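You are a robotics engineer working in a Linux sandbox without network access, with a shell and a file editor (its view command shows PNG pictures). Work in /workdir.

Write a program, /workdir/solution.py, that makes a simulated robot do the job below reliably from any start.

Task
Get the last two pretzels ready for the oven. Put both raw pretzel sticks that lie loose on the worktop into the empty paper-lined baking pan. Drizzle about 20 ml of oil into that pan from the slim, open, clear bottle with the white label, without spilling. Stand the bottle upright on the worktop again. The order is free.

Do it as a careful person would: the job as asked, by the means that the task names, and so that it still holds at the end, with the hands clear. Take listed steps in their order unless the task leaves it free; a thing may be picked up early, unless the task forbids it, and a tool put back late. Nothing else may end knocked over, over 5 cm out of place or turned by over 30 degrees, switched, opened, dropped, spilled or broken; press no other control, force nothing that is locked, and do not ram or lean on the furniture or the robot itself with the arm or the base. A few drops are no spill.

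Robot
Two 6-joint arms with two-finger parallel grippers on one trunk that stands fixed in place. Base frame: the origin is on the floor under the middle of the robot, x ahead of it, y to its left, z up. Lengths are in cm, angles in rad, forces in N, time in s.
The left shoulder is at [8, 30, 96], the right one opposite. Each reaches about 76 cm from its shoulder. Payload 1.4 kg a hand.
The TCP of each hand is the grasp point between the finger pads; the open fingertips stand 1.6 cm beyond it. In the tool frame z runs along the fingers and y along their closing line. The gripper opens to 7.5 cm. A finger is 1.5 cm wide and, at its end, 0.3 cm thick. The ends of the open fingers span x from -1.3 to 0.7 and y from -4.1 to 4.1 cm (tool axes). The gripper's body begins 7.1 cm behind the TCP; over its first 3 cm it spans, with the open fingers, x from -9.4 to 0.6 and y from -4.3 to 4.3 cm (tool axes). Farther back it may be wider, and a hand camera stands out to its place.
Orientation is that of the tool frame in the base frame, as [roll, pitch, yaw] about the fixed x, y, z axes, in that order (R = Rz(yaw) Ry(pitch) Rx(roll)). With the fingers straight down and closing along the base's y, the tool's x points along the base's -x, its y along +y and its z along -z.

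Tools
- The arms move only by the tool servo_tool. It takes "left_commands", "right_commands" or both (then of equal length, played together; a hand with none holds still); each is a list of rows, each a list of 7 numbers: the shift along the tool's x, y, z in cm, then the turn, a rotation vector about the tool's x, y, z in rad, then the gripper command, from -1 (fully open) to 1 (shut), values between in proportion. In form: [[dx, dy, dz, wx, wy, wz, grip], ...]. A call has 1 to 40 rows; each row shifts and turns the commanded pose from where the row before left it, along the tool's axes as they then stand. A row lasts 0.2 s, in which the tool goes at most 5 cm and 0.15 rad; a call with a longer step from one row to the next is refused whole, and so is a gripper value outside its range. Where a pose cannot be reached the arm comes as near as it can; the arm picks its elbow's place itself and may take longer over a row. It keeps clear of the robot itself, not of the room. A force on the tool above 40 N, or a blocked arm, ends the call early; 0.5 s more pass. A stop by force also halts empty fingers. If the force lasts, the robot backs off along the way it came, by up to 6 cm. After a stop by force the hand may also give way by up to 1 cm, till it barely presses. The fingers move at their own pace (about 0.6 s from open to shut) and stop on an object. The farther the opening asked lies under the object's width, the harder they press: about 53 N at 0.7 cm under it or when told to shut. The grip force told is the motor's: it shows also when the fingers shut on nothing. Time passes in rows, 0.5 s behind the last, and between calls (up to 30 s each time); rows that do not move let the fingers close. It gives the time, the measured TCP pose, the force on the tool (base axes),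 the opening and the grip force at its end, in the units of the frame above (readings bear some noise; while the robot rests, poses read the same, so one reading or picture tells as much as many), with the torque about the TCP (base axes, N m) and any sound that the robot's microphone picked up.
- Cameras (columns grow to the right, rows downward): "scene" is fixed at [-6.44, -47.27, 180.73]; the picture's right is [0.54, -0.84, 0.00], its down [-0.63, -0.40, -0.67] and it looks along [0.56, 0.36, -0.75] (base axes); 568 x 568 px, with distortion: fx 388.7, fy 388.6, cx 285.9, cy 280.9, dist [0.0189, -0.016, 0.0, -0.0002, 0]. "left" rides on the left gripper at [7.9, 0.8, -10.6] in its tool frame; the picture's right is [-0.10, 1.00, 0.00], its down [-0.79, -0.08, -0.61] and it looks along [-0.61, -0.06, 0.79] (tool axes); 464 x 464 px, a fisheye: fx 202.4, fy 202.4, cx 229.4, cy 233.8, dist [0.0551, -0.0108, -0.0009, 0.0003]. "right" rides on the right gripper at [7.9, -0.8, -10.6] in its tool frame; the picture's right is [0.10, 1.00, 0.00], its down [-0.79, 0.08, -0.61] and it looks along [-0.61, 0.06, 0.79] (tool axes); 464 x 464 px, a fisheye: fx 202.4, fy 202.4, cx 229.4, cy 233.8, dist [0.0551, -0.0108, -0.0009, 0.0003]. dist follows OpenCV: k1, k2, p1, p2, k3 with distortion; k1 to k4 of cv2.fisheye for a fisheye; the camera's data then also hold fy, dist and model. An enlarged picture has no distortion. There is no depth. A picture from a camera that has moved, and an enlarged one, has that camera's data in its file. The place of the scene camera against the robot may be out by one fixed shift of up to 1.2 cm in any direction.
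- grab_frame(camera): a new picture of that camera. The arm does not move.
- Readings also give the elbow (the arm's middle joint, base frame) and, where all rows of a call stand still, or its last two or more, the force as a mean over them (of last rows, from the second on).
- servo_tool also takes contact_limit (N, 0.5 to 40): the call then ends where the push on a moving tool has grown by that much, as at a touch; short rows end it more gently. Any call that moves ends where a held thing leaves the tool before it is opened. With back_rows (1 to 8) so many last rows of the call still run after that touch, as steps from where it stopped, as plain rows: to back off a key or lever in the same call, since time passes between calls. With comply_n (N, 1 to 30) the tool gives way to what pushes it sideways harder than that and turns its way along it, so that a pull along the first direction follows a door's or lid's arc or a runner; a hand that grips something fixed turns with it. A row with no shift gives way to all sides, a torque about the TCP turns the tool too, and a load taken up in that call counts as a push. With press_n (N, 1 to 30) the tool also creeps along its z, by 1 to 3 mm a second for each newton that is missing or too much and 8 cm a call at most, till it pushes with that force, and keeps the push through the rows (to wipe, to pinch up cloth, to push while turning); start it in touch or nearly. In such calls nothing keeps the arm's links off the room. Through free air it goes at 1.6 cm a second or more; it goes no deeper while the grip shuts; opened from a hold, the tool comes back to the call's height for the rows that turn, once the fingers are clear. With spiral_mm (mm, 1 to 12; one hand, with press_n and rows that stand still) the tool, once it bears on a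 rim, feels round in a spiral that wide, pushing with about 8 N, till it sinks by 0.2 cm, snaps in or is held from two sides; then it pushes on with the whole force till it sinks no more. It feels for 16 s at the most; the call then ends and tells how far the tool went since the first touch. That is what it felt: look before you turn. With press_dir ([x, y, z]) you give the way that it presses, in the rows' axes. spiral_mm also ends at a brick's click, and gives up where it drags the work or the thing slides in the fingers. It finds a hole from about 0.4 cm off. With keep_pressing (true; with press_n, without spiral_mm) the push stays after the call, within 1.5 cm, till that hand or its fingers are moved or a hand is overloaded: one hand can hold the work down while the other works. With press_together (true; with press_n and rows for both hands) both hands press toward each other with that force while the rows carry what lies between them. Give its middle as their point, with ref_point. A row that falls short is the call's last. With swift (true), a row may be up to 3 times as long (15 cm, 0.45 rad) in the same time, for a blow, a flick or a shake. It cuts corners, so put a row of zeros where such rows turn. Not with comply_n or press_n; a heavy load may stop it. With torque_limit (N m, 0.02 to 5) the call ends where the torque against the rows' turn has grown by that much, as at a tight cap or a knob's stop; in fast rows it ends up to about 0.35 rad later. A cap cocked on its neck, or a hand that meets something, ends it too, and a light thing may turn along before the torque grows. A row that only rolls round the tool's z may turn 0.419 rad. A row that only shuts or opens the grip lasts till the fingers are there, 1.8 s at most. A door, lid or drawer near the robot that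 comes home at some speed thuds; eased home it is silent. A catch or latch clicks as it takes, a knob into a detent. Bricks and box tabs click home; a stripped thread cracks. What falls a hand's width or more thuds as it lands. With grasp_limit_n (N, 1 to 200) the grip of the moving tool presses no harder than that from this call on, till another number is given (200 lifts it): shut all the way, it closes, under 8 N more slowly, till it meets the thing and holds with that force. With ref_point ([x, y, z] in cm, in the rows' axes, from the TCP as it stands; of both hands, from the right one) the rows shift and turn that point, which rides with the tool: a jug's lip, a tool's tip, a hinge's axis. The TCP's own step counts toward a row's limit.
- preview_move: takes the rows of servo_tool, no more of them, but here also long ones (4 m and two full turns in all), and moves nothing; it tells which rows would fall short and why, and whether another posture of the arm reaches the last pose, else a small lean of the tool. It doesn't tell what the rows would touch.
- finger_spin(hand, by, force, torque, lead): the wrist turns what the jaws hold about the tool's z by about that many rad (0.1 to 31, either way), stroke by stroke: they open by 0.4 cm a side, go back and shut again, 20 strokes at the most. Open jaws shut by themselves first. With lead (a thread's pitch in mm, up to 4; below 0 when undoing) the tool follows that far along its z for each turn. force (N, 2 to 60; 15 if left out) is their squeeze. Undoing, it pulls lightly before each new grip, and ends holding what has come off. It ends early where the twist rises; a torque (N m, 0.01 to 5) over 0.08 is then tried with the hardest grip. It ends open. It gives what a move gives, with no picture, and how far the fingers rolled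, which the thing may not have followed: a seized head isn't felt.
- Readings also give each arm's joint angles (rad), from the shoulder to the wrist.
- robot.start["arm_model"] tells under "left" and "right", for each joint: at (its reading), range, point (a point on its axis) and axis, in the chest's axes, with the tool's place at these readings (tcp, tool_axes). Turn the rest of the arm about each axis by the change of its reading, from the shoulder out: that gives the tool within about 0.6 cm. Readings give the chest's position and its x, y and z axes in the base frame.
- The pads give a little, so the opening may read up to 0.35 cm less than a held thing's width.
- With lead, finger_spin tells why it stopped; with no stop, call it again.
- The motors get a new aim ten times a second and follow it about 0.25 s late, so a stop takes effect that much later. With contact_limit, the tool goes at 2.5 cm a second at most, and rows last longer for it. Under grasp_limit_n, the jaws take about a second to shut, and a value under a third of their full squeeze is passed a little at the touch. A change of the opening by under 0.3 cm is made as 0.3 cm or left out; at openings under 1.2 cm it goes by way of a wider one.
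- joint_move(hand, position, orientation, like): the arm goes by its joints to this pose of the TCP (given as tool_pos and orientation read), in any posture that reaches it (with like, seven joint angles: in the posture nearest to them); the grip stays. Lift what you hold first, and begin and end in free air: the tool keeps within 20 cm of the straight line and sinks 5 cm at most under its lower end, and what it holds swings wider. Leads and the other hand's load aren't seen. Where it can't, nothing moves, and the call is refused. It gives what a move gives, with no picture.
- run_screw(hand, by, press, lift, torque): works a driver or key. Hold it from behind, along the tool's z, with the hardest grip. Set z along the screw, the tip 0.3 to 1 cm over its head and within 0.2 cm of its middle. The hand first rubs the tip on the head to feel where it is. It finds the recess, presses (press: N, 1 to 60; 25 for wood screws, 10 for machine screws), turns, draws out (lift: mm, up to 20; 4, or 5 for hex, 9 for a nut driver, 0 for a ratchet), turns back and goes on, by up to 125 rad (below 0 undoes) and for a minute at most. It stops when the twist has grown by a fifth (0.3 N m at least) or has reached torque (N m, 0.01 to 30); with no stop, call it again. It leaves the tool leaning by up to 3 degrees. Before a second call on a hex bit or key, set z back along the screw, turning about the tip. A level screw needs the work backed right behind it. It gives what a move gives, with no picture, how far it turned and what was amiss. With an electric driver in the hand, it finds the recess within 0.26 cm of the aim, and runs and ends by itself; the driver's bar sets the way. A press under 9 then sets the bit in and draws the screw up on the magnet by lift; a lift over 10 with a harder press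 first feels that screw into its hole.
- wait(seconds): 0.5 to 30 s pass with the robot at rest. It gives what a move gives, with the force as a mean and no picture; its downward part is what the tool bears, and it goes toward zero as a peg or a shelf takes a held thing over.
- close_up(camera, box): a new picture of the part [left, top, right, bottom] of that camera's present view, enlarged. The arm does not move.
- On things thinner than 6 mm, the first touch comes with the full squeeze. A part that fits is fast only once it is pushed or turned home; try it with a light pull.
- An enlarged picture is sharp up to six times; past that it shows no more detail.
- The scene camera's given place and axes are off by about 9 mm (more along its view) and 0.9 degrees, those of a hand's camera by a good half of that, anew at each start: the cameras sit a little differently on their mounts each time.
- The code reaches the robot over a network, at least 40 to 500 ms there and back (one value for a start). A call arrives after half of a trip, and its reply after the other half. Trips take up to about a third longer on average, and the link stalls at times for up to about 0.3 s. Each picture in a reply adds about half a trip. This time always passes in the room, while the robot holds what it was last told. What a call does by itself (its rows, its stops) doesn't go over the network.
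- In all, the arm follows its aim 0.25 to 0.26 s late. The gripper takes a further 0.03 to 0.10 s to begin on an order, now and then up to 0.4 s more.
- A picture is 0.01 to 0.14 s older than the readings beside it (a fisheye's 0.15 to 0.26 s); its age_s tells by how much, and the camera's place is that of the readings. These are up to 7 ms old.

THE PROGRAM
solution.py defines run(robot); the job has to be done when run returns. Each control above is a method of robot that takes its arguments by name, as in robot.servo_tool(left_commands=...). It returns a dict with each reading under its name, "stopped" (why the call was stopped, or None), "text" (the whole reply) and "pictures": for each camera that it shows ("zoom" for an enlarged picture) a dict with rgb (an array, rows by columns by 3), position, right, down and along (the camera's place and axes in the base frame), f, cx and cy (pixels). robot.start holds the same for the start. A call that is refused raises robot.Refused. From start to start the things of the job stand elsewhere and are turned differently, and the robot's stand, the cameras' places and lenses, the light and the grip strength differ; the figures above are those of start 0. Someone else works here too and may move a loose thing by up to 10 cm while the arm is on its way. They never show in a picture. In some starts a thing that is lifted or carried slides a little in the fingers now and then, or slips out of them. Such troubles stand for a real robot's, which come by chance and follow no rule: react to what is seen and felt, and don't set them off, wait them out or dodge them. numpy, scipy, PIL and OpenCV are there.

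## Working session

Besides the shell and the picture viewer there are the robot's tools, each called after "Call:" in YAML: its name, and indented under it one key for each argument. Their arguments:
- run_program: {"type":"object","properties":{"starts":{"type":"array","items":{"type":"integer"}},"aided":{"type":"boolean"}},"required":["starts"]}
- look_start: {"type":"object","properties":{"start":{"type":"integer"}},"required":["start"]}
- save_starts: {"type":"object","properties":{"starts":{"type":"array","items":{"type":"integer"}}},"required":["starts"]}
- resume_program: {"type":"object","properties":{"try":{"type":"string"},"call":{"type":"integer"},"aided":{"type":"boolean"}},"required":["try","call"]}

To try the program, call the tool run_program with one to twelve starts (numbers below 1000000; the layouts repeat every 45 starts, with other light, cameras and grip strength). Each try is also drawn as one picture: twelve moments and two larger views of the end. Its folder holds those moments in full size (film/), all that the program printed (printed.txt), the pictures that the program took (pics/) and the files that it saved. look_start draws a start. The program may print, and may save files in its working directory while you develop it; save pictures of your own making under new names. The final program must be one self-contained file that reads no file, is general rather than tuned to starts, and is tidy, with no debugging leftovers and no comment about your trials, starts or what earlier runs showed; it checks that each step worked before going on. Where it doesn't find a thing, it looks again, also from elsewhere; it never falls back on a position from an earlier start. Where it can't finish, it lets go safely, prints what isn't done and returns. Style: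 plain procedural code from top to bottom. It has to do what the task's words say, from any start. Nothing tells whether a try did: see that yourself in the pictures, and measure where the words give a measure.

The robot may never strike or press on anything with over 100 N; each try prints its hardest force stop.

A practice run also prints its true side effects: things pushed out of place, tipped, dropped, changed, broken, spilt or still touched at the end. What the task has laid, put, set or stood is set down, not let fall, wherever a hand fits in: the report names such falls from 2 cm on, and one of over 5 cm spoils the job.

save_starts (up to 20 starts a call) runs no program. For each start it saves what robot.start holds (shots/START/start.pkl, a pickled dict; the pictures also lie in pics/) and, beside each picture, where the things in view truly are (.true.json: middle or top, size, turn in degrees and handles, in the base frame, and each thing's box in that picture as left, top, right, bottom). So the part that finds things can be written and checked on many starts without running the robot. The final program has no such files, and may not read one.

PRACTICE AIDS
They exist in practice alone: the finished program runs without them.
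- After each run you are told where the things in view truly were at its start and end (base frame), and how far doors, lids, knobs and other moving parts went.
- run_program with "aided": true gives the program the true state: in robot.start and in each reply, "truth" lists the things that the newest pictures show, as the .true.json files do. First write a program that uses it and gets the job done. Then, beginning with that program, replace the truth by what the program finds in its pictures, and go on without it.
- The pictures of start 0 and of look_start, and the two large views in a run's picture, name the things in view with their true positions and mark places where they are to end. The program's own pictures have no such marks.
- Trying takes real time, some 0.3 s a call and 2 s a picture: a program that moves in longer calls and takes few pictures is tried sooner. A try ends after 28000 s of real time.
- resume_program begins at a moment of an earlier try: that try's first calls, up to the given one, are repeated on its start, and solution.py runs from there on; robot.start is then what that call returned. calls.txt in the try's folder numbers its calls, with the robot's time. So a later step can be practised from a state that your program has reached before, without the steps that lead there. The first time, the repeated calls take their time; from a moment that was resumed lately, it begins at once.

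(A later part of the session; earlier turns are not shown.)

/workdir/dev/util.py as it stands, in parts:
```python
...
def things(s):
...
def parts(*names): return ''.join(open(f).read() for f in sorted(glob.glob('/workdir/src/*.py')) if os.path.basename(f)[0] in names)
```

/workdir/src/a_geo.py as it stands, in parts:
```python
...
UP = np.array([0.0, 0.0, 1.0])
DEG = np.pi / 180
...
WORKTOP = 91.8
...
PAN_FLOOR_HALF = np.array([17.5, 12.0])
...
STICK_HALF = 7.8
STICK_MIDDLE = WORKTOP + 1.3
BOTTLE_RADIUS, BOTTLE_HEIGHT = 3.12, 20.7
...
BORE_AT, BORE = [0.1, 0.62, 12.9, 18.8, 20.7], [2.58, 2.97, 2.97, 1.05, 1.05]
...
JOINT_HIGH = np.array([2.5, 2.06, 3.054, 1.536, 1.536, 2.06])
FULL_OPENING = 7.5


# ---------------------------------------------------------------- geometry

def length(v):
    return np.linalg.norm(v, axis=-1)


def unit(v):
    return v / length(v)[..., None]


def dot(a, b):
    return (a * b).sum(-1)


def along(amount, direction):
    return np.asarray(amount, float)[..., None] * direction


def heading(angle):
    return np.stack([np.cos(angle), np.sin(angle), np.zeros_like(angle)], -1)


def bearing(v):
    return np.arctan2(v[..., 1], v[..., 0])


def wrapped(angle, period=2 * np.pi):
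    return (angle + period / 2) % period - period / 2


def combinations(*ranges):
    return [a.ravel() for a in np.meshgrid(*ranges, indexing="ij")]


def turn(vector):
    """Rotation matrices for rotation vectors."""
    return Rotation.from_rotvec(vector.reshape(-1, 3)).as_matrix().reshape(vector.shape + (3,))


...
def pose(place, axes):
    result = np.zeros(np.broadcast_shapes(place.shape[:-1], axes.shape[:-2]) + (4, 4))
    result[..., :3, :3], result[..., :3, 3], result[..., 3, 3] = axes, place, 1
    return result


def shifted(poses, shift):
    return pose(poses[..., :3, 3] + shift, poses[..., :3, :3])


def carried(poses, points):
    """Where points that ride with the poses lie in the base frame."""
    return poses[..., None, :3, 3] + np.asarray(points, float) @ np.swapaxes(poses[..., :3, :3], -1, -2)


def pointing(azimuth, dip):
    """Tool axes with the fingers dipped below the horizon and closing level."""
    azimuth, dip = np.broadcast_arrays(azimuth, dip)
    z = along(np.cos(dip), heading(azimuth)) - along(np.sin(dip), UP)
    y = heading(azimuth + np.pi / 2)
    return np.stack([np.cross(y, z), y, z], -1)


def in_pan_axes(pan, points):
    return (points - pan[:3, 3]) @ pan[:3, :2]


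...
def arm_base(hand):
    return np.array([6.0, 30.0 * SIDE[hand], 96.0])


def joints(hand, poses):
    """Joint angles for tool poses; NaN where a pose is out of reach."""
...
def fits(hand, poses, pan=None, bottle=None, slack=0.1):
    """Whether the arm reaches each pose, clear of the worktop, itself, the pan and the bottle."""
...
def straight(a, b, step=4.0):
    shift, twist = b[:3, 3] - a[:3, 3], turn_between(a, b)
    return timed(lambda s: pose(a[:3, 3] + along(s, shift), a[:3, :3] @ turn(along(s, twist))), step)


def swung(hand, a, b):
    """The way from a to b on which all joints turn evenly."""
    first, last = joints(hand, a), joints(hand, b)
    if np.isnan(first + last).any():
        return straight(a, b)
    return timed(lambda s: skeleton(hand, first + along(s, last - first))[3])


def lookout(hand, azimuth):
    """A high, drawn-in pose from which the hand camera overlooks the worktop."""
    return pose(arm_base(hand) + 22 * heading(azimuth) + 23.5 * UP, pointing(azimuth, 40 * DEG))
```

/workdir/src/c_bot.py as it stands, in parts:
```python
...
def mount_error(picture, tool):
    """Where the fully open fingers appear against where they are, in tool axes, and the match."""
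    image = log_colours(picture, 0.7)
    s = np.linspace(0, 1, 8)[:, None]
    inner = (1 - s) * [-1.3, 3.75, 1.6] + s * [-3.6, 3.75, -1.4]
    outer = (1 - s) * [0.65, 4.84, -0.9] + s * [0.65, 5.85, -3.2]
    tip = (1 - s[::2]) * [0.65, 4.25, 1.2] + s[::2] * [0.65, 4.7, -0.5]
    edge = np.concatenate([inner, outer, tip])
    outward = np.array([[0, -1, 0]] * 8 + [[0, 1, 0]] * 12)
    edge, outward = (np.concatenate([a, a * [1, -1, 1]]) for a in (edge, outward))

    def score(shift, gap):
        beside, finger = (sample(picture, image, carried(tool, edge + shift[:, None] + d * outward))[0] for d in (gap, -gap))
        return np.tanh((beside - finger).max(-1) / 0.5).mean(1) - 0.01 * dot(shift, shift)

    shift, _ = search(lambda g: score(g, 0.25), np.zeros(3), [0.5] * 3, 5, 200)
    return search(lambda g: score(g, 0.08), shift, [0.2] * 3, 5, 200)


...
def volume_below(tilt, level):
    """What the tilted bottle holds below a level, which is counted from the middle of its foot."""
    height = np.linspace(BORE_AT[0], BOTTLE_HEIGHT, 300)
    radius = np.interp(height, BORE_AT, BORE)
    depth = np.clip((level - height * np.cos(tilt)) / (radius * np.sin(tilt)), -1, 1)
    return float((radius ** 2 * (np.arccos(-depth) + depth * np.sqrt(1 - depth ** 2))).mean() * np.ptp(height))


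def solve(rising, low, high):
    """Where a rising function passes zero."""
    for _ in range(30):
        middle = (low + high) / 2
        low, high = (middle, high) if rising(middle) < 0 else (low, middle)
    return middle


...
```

View /tmp/m.png

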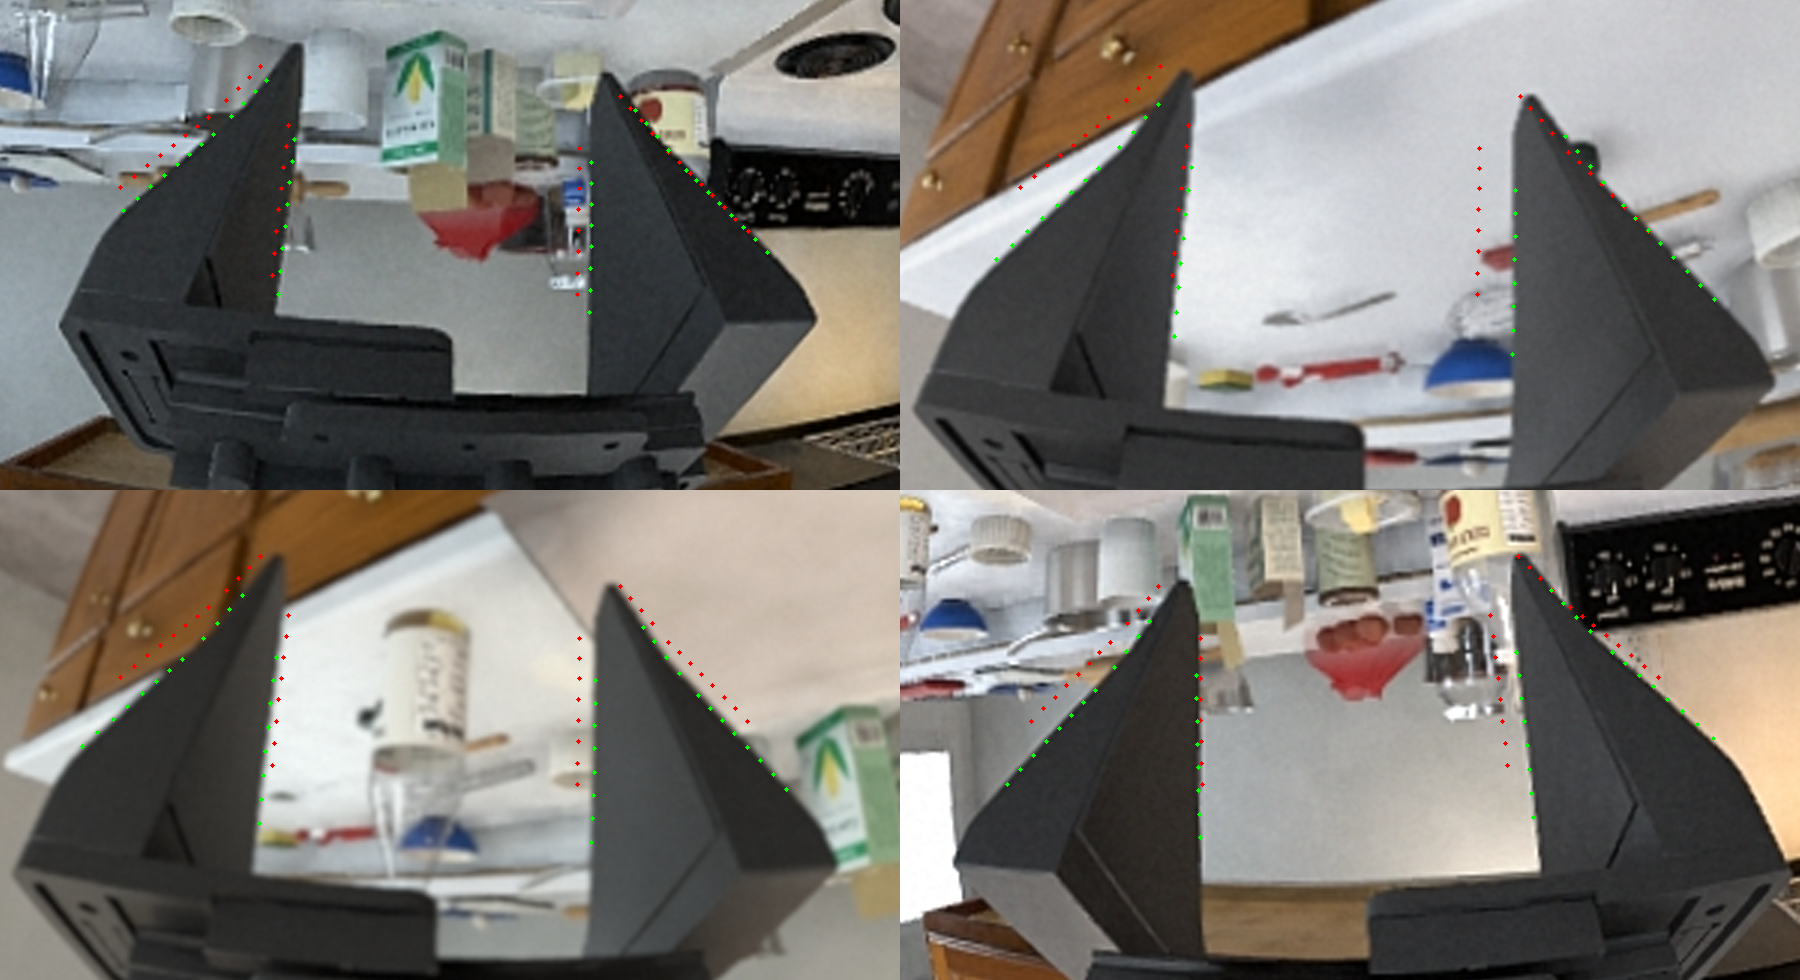

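```bash
cd /workdir; python - <<'E'
s=open('src/c_bot.py').read()
s=s.replace("[-1.3, 3.75, 1.6] + s * [-3.6, 3.75, -1.4]","[-1.3, 3.75, 0.4] + s * [-3.6, 3.75, -2.6]").replace("[0.65, 4.84, -0.9] + s * [0.65, 5.85, -3.2]","[0.65, 4.84, -2.1] + s * [0.65, 5.85, -4.4]").replace("[0.65, 4.25, 1.2] + s[::2] * [0.65, 4.7, -0.5]","[0.65, 4.25, 0.0] + s[::2] * [0.65, 4.7, -1.7]")
open('src/c_bot.py','w').write(s)
E
cat > src/d_plan.py <<'E'
# ---------------------------------------------------------------- planning

def pinch(place, angle, lean, cant):
    """The tool astride a stick, fingertips on the worktop: leaning along the stick, canted across it."""
    axes = turn(along(cant, heading(angle))) @ pointing(angle, np.pi / 2 - lean)
    tips = np.array([[x, y, 1.6] for x in (-0.8, 0.7) for y in (-2.0, 2.0)])
    height = WORKTOP - (axes[..., 2, :] @ tips.T).min(-1)
    middle = place * [1, 1, 0] + STICK_MIDDLE * UP
    return pose(middle + along((height - STICK_MIDDLE) / axes[..., 2, 2], axes[..., 2]), axes)


def stick_points(middle, angle):
    return middle[..., None, :] + along(np.linspace(-STICK_HALF, STICK_HALF, 7), heading(angle)[..., None, :])


def rim_gap(pan, points):
    return (PAN_FLOOR_HALF - np.abs(in_pan_axes(pan, points))).min(-1)


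def stick_gap(points, sticks):
    gaps = np.full(points.shape[:-1], 30.0)
    for stick in sticks:
        gaps = np.minimum(gaps, length((points[..., None, :] - stick_points(stick.middle, stick.angle))[..., :2]).min(-1))
    return gaps


def stretch(hand, poses):
    """A cost for a nearly straight elbow, with which the arm is least exact."""
    return np.maximum(0, 0.9 - joints(hand, poses)[..., 2]) * 3


def plan_laying(hand, over, lean, pan, laid, bottle):
    """Cost and tool pose for laying down the stick that is held at the pose over, or None."""
    u, v, yaw, slant = combinations(np.arange(-11, 11.1, 2), np.arange(-6, 6.1, 1.5), np.arange(0, 360, 15) * DEG,
                                    np.array([0, -12, 12]) * DEG)
    middle, angle = carried(pan, np.column_stack([u, v, 0 * u])), yaw + bearing(pan[:3, 0])
    points = stick_points(middle, angle)
    rim, apart = rim_gap(pan, points).min(-1), stick_gap(points, laid).min(-1)
    cost = (0.8 * np.maximum(0, 4.5 - rim) ** 2 + 0.5 * np.maximum(0, 8 - apart) ** 2 + 0.3 * np.abs(np.sin(2 * yaw))
            + 0.25 * np.maximum(0, 6 - length(in_pan_axes(pan, points)).min(-1)) + 3 * np.abs(slant)
            + length(middle - over[:3, 3]) / 30 + 0.5 * np.abs(wrapped(angle - bearing(over[:3, 1]) + np.pi / 2)))
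    room = (rim > 2.0) & (apart > 4.5)
    downs = pinch(middle[room], angle[room], lean + slant[room], 0 * slant[room])
    good = fits(hand, downs, pan, bottle) & fits(hand, shifted(downs, STICK_LIFT * UP), pan, bottle)
    downs = downs[good]
    cost = cost[room][good] + stretch(hand, downs)
    for i in np.argsort(cost)[:20]:
        if fits(hand, straight(over, shifted(downs[i], STICK_LIFT * UP)), pan, bottle, 0.05).all():
            return cost[i], downs[i]
    return None


def plan_pinch(stick, pan, laid, bottle, hands, like=None):
    """Hand, tool pose and lean for taking a stick so that it can be laid in the pan, or None."""
    flip, lean, cant = combinations([0, np.pi], np.arange(-24, 49, 6) * DEG, np.arange(-32, 33, 4) * DEG)
    poses = pinch(stick.middle, stick.angle + flip, lean, cant)
    plans = []
    for hand in hands:
        good = fits(hand, poses, pan, bottle) & fits(hand, shifted(poses, STICK_LIFT * UP), pan, bottle)
        cost = (cant / (13 * DEG)) ** 2 + (lean / (35 * DEG)) ** 2 + stretch(hand, poses)
        if like is not None:
            cost = cost + 8 * length(poses[:, :3, :3] - like[:3, :3]).sum(-1)
        tried = set()
        for i in np.flatnonzero(good)[np.argsort(cost[good])]:
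            if (flip[i], lean[i]) in tried or cost[i] > min([plan[0] for plan in plans], default=np.inf):
                continue
            tried.add((flip[i], lean[i]))
            laying = plan_laying(hand, shifted(poses[i], STICK_LIFT * UP), lean[i], pan, laid, bottle)
            if laying:
                plans.append((cost[i] + laying[0], hand, poses[i], lean[i]))
    return min(plans, key=lambda plan: plan[0])[1:] if plans else None


def side_grasp(foot, azimuth, dip):
    """The tool around the label, so high that its camera sees the band of oil from just above."""
    return pose(foot + (4.2 + 7.9 * np.cos(dip) - 10.6 * np.sin(dip)) * UP, pointing(azimuth, dip))


def stood_off(grasp, back):
    """The tool drawn back level from the bottle, and raised once the fingers are clear of it."""
    back = np.asarray(back, float)
    return shifted(grasp, along(-back, heading(bearing(grasp[:3, 2]))) + along(0.7 * np.maximum(0, back - 6), UP))


def pouring(spout, tilt):
    """Poses of the bottle, tilted toward the spout's spot and just clear of the pan."""
    toward = heading(spout.azimuth + spout.side * 70 * DEG)
    sine, cosine = np.sin(tilt), np.cos(tilt)
    foot = spout.spot - along(BOTTLE_HEIGHT * sine + 12 * cosine ** 2, toward)
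    foot[..., 2] = BOTTLE_CARRY + BOTTLE_RADIUS * sine - np.minimum(0, BORE_AT[2] * cosine)
    return pose(foot, turn(along(tilt, np.cross(UP, toward))) @ turn(spout.azimuth * UP))


def plan_spout(hand, held, pan, laid):
    """Where and from which side to pour with the bottle held so in the hand, or None."""
    u, v = combinations(np.arange(-8, 8.1, 2), np.arange(-4, 4.1, 2))
    spots = carried(pan, np.column_stack([u, v, 0 * u]))
    merit = np.minimum(rim_gap(pan, spots), 10.5) + 0.5 * np.minimum(stick_gap(spots, laid), 6) - 0.02 * length(spots - arm_base(hand))
    tilts = np.array([0, 25, 50, 70, 90, MOST_TILT / DEG]) * DEG
    for spot in spots[np.argsort(-merit)]:
        for side, skew in zip(*combinations([-SIDE[hand], SIDE[hand]], [-12, -22, -2, -32, 8, 18])):
            spout = SimpleNamespace(spot=spot, side=side, azimuth=bearing(spot - arm_base(hand)) + side * skew * DEG)
            if fits(hand, pouring(spout, tilts) @ np.linalg.inv(held), pan, slack=0.13).all():
                return spout
    return None


def plan_side_grasp(foot, pan, laid):
    """Hand, azimuth and dip for taking the bottle so that it can be poured from, or None."""
    choices = [(abs(skew) / 15 + (20 - dip) / 5 + length(foot - arm_base(hand)) / 10, hand, skew, dip * DEG)
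               for hand in SIDE for skew in range(-50, 51, 10) for dip in (20, 15, 10, 5)]
    for _, hand, skew, dip in sorted(choices):
        azimuth = bearing(foot - arm_base(hand)) + skew * DEG
        grasp = side_grasp(foot, azimuth, dip)
        way = np.concatenate([stood_off(grasp, [-1.5, 3, 6, 9, STAND_OFF]), [shifted(grasp, (BOTTLE_CARRY - WORKTOP) * UP)]])
        held = np.linalg.inv(grasp) @ pose(foot, turn(azimuth * UP))
        if fits(hand, way, pan).all() and plan_spout(hand, held, pan, laid):
            return hand, azimuth, dip
    return None


def plan_route(hand, start, goal, pan, bottle):
    """Rows from start to goal: direct if that is clear, else drawn in and raised on the way."""
    first, last = (lookout(hand, bearing(p[:3, 3] - arm_base(hand))) for p in (start, goal))
    for stops in ([], [last], [first], [first, last]):
        stops = [start] + stops + [goal]
        path = np.concatenate([swung(hand, a, b) for a, b in zip(stops, stops[1:])])
        between = (length(path[:, :3, 3] - start[:3, 3]) > 3) & (length(path[:, :3, 3] - goal[:3, 3]) > 3)
        clear = fits(hand, path, pan, bottle, 0.0) & (path[:, 2, 3] > min(start[2, 3], goal[2, 3]) - 1.5)
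        if clear[between].all():
            break
    return path


E
python - <<'E'
s=open('/workdir/src/a_geo.py').read()
s=s.replace('''FULL_OPENING = 7.5
''','''FULL_OPENING = 7.5

# The ways of working
STICK_LIFT = 10.0
STAND_OFF = 12.0
BOTTLE_CARRY = WORKTOP + 5.5
MOST_TILT = 104 * DEG
''')
open('/workdir/src/a_geo.py','w').write(s)
E
cat > dev/t10.py <<'E'
import sys; sys.path.insert(0,'dev')
from util import *; import time
exec(parts('a','b','c','d'))
def world(s):
    T=things(s); pan=T['baking pan']; P=pose(np.array([*pan['centre'][:2],WORKTOP]),turn(UP*(pan['yaw']+90)*DEG))
    b=np.array([*T['oil bottle']['centre'][:2],WORKTOP]); st=[]
    for t in T['sticks']:
        k=np.array(t['corners'])[:,:2]; u=np.linalg.svd(k-k.mean(0))[2][0]; st.append(SimpleNamespace(middle=np.array([*t['centre'][:2],STICK_MIDDLE]),angle=bearing(u)))
    return P,b,st
def ang(T): 
    a=bearing(T[:3,1])-np.pi/2; return a
if __name__=='__main__':
  for V,t in((76.3,93.3),(76.3,93.9),(76,95.3),(72,95.3)):
    t*=DEG; print(V,solve(lambda L:volume_below(t,L)-V,-6,6)-(20.7*np.cos(t)-1.05*np.sin(t)))
  for s in range(45):
    P,b,st=world(s); laid=[]; out=''; t0=time.time()
    for k in st:
        r=plan_pinch(k,P,laid,b,SIDE)
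        if not r: out+=' NONE'; continue
        h,G,lean=r; c,D=plan_laying(h,shifted(G,STICK_LIFT*UP),lean,P,laid,b)
        laid.append(SimpleNamespace(middle=D[:3,3],angle=ang(D)))
        ro=plan_route(h,lookout(h,-SIDE[h]*.3),shifted(G,STICK_LIFT*UP),P,b)
        out+=' | %s l%.0f c%.0f->%s y%.0f rim%.1f n%d'%(h[0],lean/DEG,np.arcsin(G[2,1])/DEG,in_pan_axes(P,D[:3,3]).round().astype(int),wrapped(ang(D)-bearing(P[:3,0]),np.pi)/DEG,rim_gap(P,stick_points(laid[-1].middle,laid[-1].angle)).min(),len(ro))
    r=plan_side_grasp(b,P,laid)
    if r:
        h,az,dip=r; G=side_grasp(b,az,dip); held=np.linalg.inv(G)@pose(b,turn(az*UP)); sp=plan_spout(h,held,P,laid)
        ro=plan_route(h,lookout(h,0.),stood_off(G,STAND_OFF),P,b)
        ok=fits(h,straight(shifted(G,5.5*UP),pouring(sp,np.array(0.))@np.linalg.inv(held)),P,slack=.05).all()
        out+=' || %s sk%.0f dip%.0f spot%s side%d az%.0f n%d %s'%(h[0],(az-bearing(b-arm_base(h)))/DEG,dip/DEG,in_pan_axes(P,sp.spot).round().astype(int),sp.side,sp.azimuth/DEG,len(ro),'' if ok and fits(h,ro[:-4],P,b,0).all() else 'BAD%d'%ok)
    else: out+=' || NONE'
    print(s,out,'%.1fs'%(time.time()-t0))
E
python dev/t10.py
```

```text
76.3 0.2520733156278858
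76.3 0.37311537280376506
76 0.645620103387829
72 0.5986919509458506
0  | r l36 c-20->[7 2] y-45 rim4.8 n21 NONE || r sk0 dip20 spot[-6  0] side1 az-13 n16  3.2s
1  | l l24 c4->[-11   0] y90 rim4.0 n19 | l l36 c12->[5 6] y0 rim5.0 n21 || r sk0 dip20 spot[-4  0] side1 az24 n8  4.4s
2  | l l24 c4->[-11   0] y-75 rim4.3 n19 | l l36 c12->[3 6] y0 rim6.0 n21 || r sk0 dip20 spot[-4  0] side1 az23 n9  4.4s
3  | r l36 c-20->[-11   0] y75 rim4.2 n21 | r l36 c-32->[ 3 -6] y0 rim6.0 n21 || r sk0 dip20 spot[-4  0] side1 az3 n13  3.2s
4  | l l24 c4->[11  0] y-75 rim4.3 n19 | l l30 c12->[-3 -6] y-15 rim3.9 n21 || r sk10 dip20 spot[4 0] side1 az26 n8  4.4s
5  | r l36 c-20->[-9  0] y60 rim4.5 n21 NONE || r sk0 dip20 spot[-2  0] side1 az-4 n14  2.7s
6  NONE NONE || r sk0 dip20 spot[-6  0] side1 az7 n8  2.8s
7  | r l-24 c16->[-9  0] y60 rim4.5 n27 | r l48 c-28->[ 1 -6] y15 rim3.9 n20 || r sk0 dip20 spot[-2  0] side1 az-10 n14  2.9s
8  | r l-18 c8->[9 0] y60 rim4.5 n27 | r l30 c-16->[-3  6] y15 rim3.9 n19 || r sk10 dip20 spot[2 0] side1 az-23 n15  3.1s
9  | l l36 c0->[11  0] y-75 rim4.2 n19 NONE || r sk0 dip20 spot[4 0] side1 az16 n13  3.6s
10  | r l36 c-28->[-11   0] y75 rim4.2 n23 NONE || r sk0 dip20 spot[-4  0] side1 az8 n13  3.3s
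11  | l l24 c4->[-11   0] y-75 rim4.3 n19 | l l36 c12->[3 6] y0 rim6.0 n21 || r sk0 dip20 spot[-4  0] side1 az26 n10  4.1s
12  | l l36 c0->[-7  5] y-30 rim3.5 n19 NONE || r sk0 dip20 spot[6 0] side1 az9 n13  3.4s
13  | l l30 c4->[-11   0] y90 rim3.9 n19 | l l36 c12->[1 3] y-30 rim5.0 n21 || r sk0 dip20 spot[-4  0] side1 az21 n8  4.3s
14  | r l-24 c16->[11  0] y75 rim4.3 n27 NONE || r sk0 dip20 spot[4 0] side1 az-8 n17  2.4s
15  | l l24 c4->[-11   0] y-90 rim4.0 n19 | l l36 c12->[5 6] y0 rim5.0 n21 || r sk0 dip20 spot[-4  0] side1 az25 n8  3.7s
16  | l l30 c4->[-11   0] y90 rim3.9 n19 | l l36 c12->[1 3] y-30 rim5.0 n21 || r sk0 dip20 spot[-4  0] side1 az21 n10  3.9s
17  | r l36 c-20->[7 0] y-90 rim3.9 n21 | r l36 c-32->[-7  2] y45 rim4.8 n21 || r sk0 dip20 spot[0 0] side1 az7 n11  2.5s
18  | r l36 c-20->[-9  0] y60 rim4.5 n21 NONE || r sk0 dip20 spot[-2  0] side1 az-4 n10  2.2s
19  | l l24 c0->[-11   0] y-75 rim4.3 n14 | l l36 c8->[3 6] y0 rim6.0 n17 || r sk0 dip5 spot[-6 -2] side1 az46 n22  4.2s
20  | l l30 c4->[11  0] y-90 rim3.9 n19 | l l36 c12->[-1 -3] y-45 rim3.3 n21 || r sk0 dip20 spot[4 0] side1 az19 n8  3.8s
21  | r l36 c-20->[-11   0] y-90 rim3.9 n21 | r l36 c-32->[ 7 -2] y45 rim4.8 n21 || r sk0 dip20 spot[-4  0] side1 az4 n12  2.8s
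22  | l l30 c4->[9 0] y-90 rim3.9 n19 | l l36 c12->[-3 -5] y-30 rim3.5 n21 || r sk0 dip20 spot[2 0] side1 az19 n8  3.7s
23  | r l36 c-20->[11  0] y75 rim4.2 n21 | r l36 c-32->[-5  6] y0 rim5.0 n21 || r sk0 dip20 spot[4 0] side1 az2 n10  2.8s
24  | r l36 c-20->[7 0] y75 rim4.2 n21 | r l36 c-32->[-5  3] y30 rim5.0 n21 || r sk0 dip20 spot[0 0] side1 az5 n11  2.6s
25  | l l30 c4->[-11   0] y90 rim3.9 n19 | l l36 c12->[1 3] y-30 rim5.0 n21 || r sk0 dip20 spot[-4  0] side1 az21 n11  4.1s
26  | r l36 c-20->[-11   0] y75 rim4.2 n21 | r l36 c-32->[ 3 -6] y0 rim6.0 n21 || r sk0 dip20 spot[-4  0] side1 az3 n10  2.7s
27  | r l36 c-20->[-9  0] y60 rim4.5 n21 NONE || r sk0 dip20 spot[-2  0] side1 az-4 n17  2.2s
28  | l l18 c4->[11  0] y-75 rim4.3 n18 | l l30 c12->[-3 -6] y0 rim6.0 n21 || r sk0 dip20 spot[4 0] side1 az28 n12  3.3s
29  NONE NONE || r sk0 dip20 spot[-6  0] side1 az7 n9  2.3s
30  | r l-24 c16->[11  0] y75 rim4.3 n27 NONE || r sk0 dip20 spot[4 0] side1 az-6 n11  1.8s
31  | l l-24 c-4->[-11   0] y-90 rim4.0 n33 | l l36 c12->[3 6] y-15 rim3.9 n21 || r sk0 dip20 spot[-4  0] side1 az23 n9  3.0s
32  | r l36 c-20->[7 0] y75 rim4.2 n21 | r l36 c-32->[-5  3] y30 rim5.0 n21 || r sk0 dip20 spot[0 0] side1 az4 n13  2.2s
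33  | l l36 c0->[-11   0] y-75 rim4.2 n19 NONE || r sk0 dip20 spot[-4  0] side1 az14 n9  3.1s
34  | l l36 c0->[11 -2] y-75 rim2.7 n19 NONE || r sk0 dip20 spot[4 0] side1 az12 n13  3.3s
35  | l l30 c4->[-11   0] y90 rim3.9 n19 | l l36 c12->[1 3] y-30 rim5.0 n21 || r sk0 dip20 spot[-4  0] side1 az21 n11  3.8s
36  | l l36 c0->[-9  3] y-45 rim2.8 n19 NONE || r sk0 dip20 spot[2 0] side1 az7 n12  3.1s
37  | r l36 c-20->[-7  0] y75 rim4.2 n21 | r l36 c-32->[ 5 -6] y15 rim3.9 n21 || r sk0 dip20 spot[0 0] side1 az4 n13  2.3s
38  | l l24 c4->[-11   0] y-90 rim4.0 n19 | l l36 c12->[5 6] y0 rim5.0 n21 || r sk0 dip20 spot[-4  0] side1 az24 n8  2.9s
39  | r l42 c-24->[-1  6] y0 rim6.0 n21 NONE || r sk0 dip20 spot[-6  0] side1 az-1 n12  2.0s
40  | l l24 c4->[11  0] y-90 rim4.0 n19 | l l36 c12->[-5 -6] y0 rim5.0 n21 || r sk0 dip20 spot[4 0] side1 az26 n9  3.1s
41  | l l30 c4->[-11   0] y90 rim3.9 n19 | l l36 c12->[1 3] y-30 rim5.0 n21 || r sk0 dip20 spot[-4  0] side1 az21 n10  3.6s
42  | r l-24 c12->[7 0] y45 rim4.8 n28 | r l36 c-24->[1 6] y15 rim3.9 n19 || r sk0 dip20 spot[-2  0] side1 az-16 n15  2.3s
43  | r l48 c-8->[9 0] y75 rim4.2 n21 | r l48 c-24->[-5  5] y15 rim5.3 n20 || r sk0 dip20 spot[2 0] side1 az-3 n10  3.0s
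44  | l l30 c4->[-11   0] y90 rim3.9 n19 | l l36 c12->[1 3] y-30 rim5.0 n21 || r sk0 dip20 spot[-4  0] side1 az21 n13  3.7s
```

```bash
cd /workdir; python - <<'E'
s=open('src/d_plan.py').read()
i=s.index('def stretch'); j=s.index('def side_grasp')
s=s[:i]+'''def strain(hand, poses):
    """A cost for canted fingers and for a nearly straight elbow, with which the arm is least exact."""
    return (poses[..., 2, 1] / 0.25) ** 2 + 3 * np.maximum(0, 0.9 - joints(hand, poses)[..., 2])


def raised(hand, low, pan, bottle):
    """The pose lifted to carrying height, the fingers swung outward as little as the arm needs."""
    hinge = np.cross(heading(bearing(low[:3, 3] - arm_base(hand))), UP)
    options = pose(low[:3, 3] + STICK_LIFT * UP, turn(along(np.arange(0, 45, 3) * DEG, hinge)) @ low[:3, :3])
    return options[fits(hand, options, pan, bottle).argmax()]


def pinches(hand, stick, pan, bottle):
    """The poses in which the hand can take the stick."""
    flip, lean, cant = combinations([0, np.pi], np.arange(-24, 49, 6) * DEG, np.arange(-36, 37, 3) * DEG)
    poses = pinch(stick.middle, stick.angle + flip, lean, cant)
    return poses[fits(hand, poses, pan, bottle)]


def berths(pan, laid):
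    """Places for a stick in the pan, with a cost for lying askew, near the rim or near laid sticks."""
    u, v, yaw = combinations(np.arange(-12, 12.1, 1.5), np.arange(-7.5, 7.6, 1.5), np.arange(0, 180, 15) * DEG)
    middle, angle = carried(pan, np.column_stack([u, v, 0 * u])), yaw + bearing(pan[:3, 0])
    points = stick_points(middle, angle)
    rim = rim_gap(pan, points).min(-1)
    cost = (0.6 * np.maximum(0, 4.5 - rim) ** 2 + crowding(stick_gap(points, laid).min(-1))
            + 0.3 * np.abs(np.sin(2 * yaw)))
    room = (rim > 1.8) & (cost < 10)
    return middle[room], angle[room], cost[room]


def crowding(gap):
    return 0.5 * np.maximum(0, 8 - gap) ** 2 + 100 * (gap < 4)


def transfers(hand, takes, places, pan, bottle):
    """For each place in the pan: the least cost, and the poses for taking a stick and laying it there."""
    middle, angle, cost = places
    flip, dip = combinations([0, np.pi], np.arange(86, 35, -5) * DEG)
    angle = angle[:, None] + flip
    fingers = pointing(bearing(middle - arm_base(hand))[:, None], dip)[..., 2]
    lean = np.arcsin(dot(fingers, heading(angle)))
    cant = np.arctan2(dot(fingers, heading(angle + np.pi / 2)), -fingers[..., 2])
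    lays = pinch(middle[:, None], angle, lean, cant)
    good = fits(hand, shifted(lays, STICK_DROP * UP), pan, bottle) & (np.abs(cant) < 38 * DEG)
    if not good.any() or not len(takes):
        return np.full(len(middle), np.inf), lays[:, 0], lays[:, 0]
    slant = np.abs(lean[good][:, None] - np.arcsin(length(np.cross(takes[:, :3, 0], UP)).clip(0, 1) * 0 + lean_of(takes)))
    twist = np.abs(joints(hand, lays[good])[:, None, 5] - joints(hand, takes)[:, 5])
    pairs = strain(hand, takes) + 0.6 * strain(hand, lays[good])[:, None] + (slant / (13 * DEG)) ** 2 + 0.6 * twist
    total, take = np.full(good.shape, np.inf), np.zeros(good.shape, int)
    total[good], take[good] = pairs.min(1), pairs.argmin(1)
    best = np.arange(len(middle)), total.argmin(1)
    return cost + total[best], takes[take[best]], lays[best]


def plan_sticks(loose, laid, pan, bottle):
    """The hand for the first loose stick, and the place to keep free for the second; or None."""
    places = berths(pan, laid)
    costs = [np.array([transfers(hand, pinches(hand, stick, pan, bottle), places, pan, bottle)[0] for hand in SIDE])
             for stick in loose]
    if not np.isfinite(costs[0]).any():
        return None
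    first, kept = costs[0].min(0).argmin(), []
    if len(loose) > 1 and np.isfinite(costs[1]).any():
        points = stick_points(*places[:2])[..., :2]
        gaps = np.array([length(points[:, :, None] - other).min((1, 2)) for other in points])
        total = costs[0].min(0)[:, None] + costs[1].min(0) + crowding(gaps)
        first, second = np.unravel_index(total.argmin(), total.shape)
        kept = [SimpleNamespace(middle=places[0][second], angle=places[1][second])]
    return list(SIDE)[costs[0][:, first].argmin()], kept


def plan_transfer(hand, takes, others, pan, bottle):
    """The best of these poses for taking a stick, and the pose for laying it down; or None."""
    cost, take, lay = transfers(hand, takes, berths(pan, others), pan, bottle)
    return (take[cost.argmin()], lay[cost.argmin()]) if np.isfinite(cost).any() else None


'''+s[j:]
s=s.replace("np.arcsin(length(np.cross(takes[:, :3, 0], UP)).clip(0, 1) * 0 + lean_of(takes))","lean_of(takes)")
s=s.replace('''def stick_points(''','''def lean_of(poses):
    return np.arcsin(dot(poses[..., :3, 2], unit(np.cross(poses[..., :3, 1], UP))))


def stick_points(''')
open('src/d_plan.py','w').write(s)
s=open('src/a_geo.py').read()
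s=s.replace("STICK_LIFT = 10.0\n","STICK_LIFT, STICK_DROP = 10.0, 0.7\n")
open('src/a_geo.py','w').write(s)
s=open('dev/t10.py').read()
i=s.index("    for k in st:"); j=s.index("    r=plan_side_grasp")
s=s[:i]+'''    for n,k in enumerate(st):
        r=plan_sticks(st[n:],laid,P,b)
        if not r: out+=' NONE'; continue
        h,kept=r; G,D=plan_transfer(h,pinches(h,k,P,b),laid+kept,P,b)
        gap=stick_gap(stick_points(D[:3,3],ang(D)),laid).min()
        laid.append(SimpleNamespace(middle=D[:3,3],angle=ang(D)))
        A,B=raised(h,G,P,b),raised(h,D,P,b)
        ro=plan_route(h,A,B,P,b); ok=fits(h,np.concatenate([straight(A,G),straight(B,shifted(D,.7*UP)),ro]),P,b,.02).all()
        out+=' | %s l%.0f c%.0f->%s y%.0f l%.0f c%.0f rim%.1f g%.0f n%d%s'%(h[0],lean_of(G)/DEG,np.arcsin(G[2,1])/DEG,in_pan_axes(P,D[:3,3]).round().astype(int),wrapped(ang(D)-bearing(P[:3,0]),np.pi)/DEG,lean_of(D)/DEG,np.arcsin(D[2,1])/DEG,rim_gap(P,stick_points(laid[-1].middle,laid[-1].angle)).min(),gap,len(ro),'' if ok else ' BAD')
'''+s[j:]
s=s.replace("out+=' || %s sk","out+='' if h=='right' and dip>.3 and ok else ' || %s sk").replace("for s in range(45):","for s in map(int,sys.argv[1:]) if sys.argv[1:] else range(45):")
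open('dev/t10.py','w').write(s)
E
python dev/t10.py 0 1 3 4 5 6 7 8 9 10 12 13 14 17 19 23 27 28 29 31 33 34 36 39 42 43 | tail -n +5
```

```text
0  | r l36 c-12->[-12   0] y-90 l34 c-5 rim3.8 g30 n25 | r l36 c-24->[-3  0] y-90 l34 c2 rim3.9 g9 n23 3.2s
1  | l l0 c0->[-11   0] y75 l2 c3 rim4.4 g30 n14 | l l-6 c0->[-2  0] y75 l-4 c-8 rim4.4 g9 n12 3.5s
3  | r l36 c-9->[4 4] y15 l39 c1 rim5.6 g30 n21 | l l42 c3->[-11   1] y-75 l39 c22 rim3.7 g8 n13 2.8s
4  | l l0 c0->[11  0] y75 l2 c4 rim4.4 g30 n12 | l l0 c0->[2 0] y75 l-3 c-9 rim4.4 g9 n11 3.5s
5  | r l36 c-12->[-5 -7] y0 l34 c-0 rim4.5 g30 n25 | r l36 c-24->[-3  3] y15 l34 c-3 rim6.6 g8 n19 2.8s
6  | l l30 c0->[-13   1] y-75 l33 c22 rim2.9 g30 n14 | l l42 c12->[-6  1] y-75 l38 c33 rim3.6 g7 n13 2.8s
7  | r l42 c-9->[ 4 -7] y0 l39 c-4 rim4.5 g30 n25 | r l48 c-18->[4 1] y0 l39 c3 rim5.6 g9 n23 2.8s
8  | r l0 c0->[11  0] y75 l1 c-4 rim4.5 g30 n13 | r l0 c9->[0 0] y75 l-1 c4 rim4.5 g10 n12 3.1s
9  | l l36 c0->[ 0 -3] y-30 l39 c0 rim4.9 g30 n15 | l l36 c3->[6 3] y-30 l39 c-6 rim4.4 g8 n16 2.7s
10  | l l36 c0->[-9  0] y-60 l38 c11 rim4.2 g30 n14 | l l42 c3->[-2  2] y-60 l41 c18 rim3.2 g7 n13 2.7s
12  | l l36 c0->[-8 -1] y-45 l39 c2 rim4.2 g30 n16 | l l36 c3->[0 5] y-30 l39 c-3 rim3.4 g8 n18 2.7s
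13  | l l6 c0->[-12   0] y90 l6 c6 rim4.1 g30 n14 | l l-6 c0->[-2  0] y75 l-5 c-13 rim4.3 g8 n12 3.0s
14  | r l42 c-9->[-4  8] y-0 l39 c1 rim4.5 g30 n26 | r l36 c-24->[ 2 -1] y15 l34 c-2 rim8.1 g8 n21 3.0s
17  | l l36 c0->[9 0] y-60 l33 c6 rim4.3 g30 n13 | l l42 c3->[ 1 -2] y-60 l42 c15 rim3.2 g8 n11 2.8s
19  | l l0 c0->[-11   0] y75 l2 c4 rim4.4 g30 n14 | l l0 c0->[-2  0] y75 l-3 c-8 rim4.4 g9 n14 || r sk0 dip5 spot[-6 -2] side1 az46 n22  3.5s
23  | r l36 c-9->[-4 -4] y15 l34 c3 rim5.6 g30 n22 | l l42 c3->[11 -1] y-75 l38 c24 rim3.7 g8 n14 2.9s
27  | r l36 c-12->[-5 -7] y0 l34 c-0 rim4.5 g30 n25 | r l36 c-24->[-3  3] y15 l34 c-3 rim6.6 g8 n19 2.9s
28  | l l0 c0->[11  0] y75 l2 c3 rim4.4 g30 n12 | l l0 c0->[2 0] y75 l-2 c-4 rim4.4 g9 n11 3.4s
29  | l l30 c0->[-13   1] y-75 l33 c22 rim2.9 g30 n14 | l l42 c12->[-6  1] y-75 l38 c33 rim3.6 g7 n13 2.9s
31  | l l0 c0->[-12   0] y-90 l2 c3 rim4.2 g30 n13 | l l-6 c0->[-3  0] y-90 l-4 c-8 rim4.2 g9 n13 3.1s
33  | l l12 c0->[-12   0] y90 l12 c14 rim4.0 g30 n14 | l l36 c3->[1 2] y-45 l38 c10 rim4.7 g8 n14 2.9s
34  | l l30 c0->[9 0] y-60 l33 c9 rim4.3 g30 n16 | l l42 c3->[ 1 -1] y-60 l41 c17 rim4.7 g8 n15 2.8s
36  | l l36 c0->[-9  0] y-60 l34 c5 rim4.4 g30 n18 | l l36 c3->[-2  2] y-60 l38 c11 rim3.3 g7 n16 2.8s
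39  | r l42 c-15->[ 4 -3] y0 l38 c-7 rim5.7 g30 n20 | l l42 c15->[-11   1] y75 l38 c33 rim3.2 g8 n15 2.7s
42  | r l0 c9->[12  0] y-90 l1 c4 rim4.2 g30 n14 | r l36 c-18->[-4 -5] y0 l34 c-3 rim5.6 g8 n21 3.2s
43  | r l42 c-6->[-4 -4] y15 l39 c1 rim5.6 g30 n22 | l l42 c3->[11 -1] y-75 l40 c20 rim3.7 g8 n16 3.0s
```

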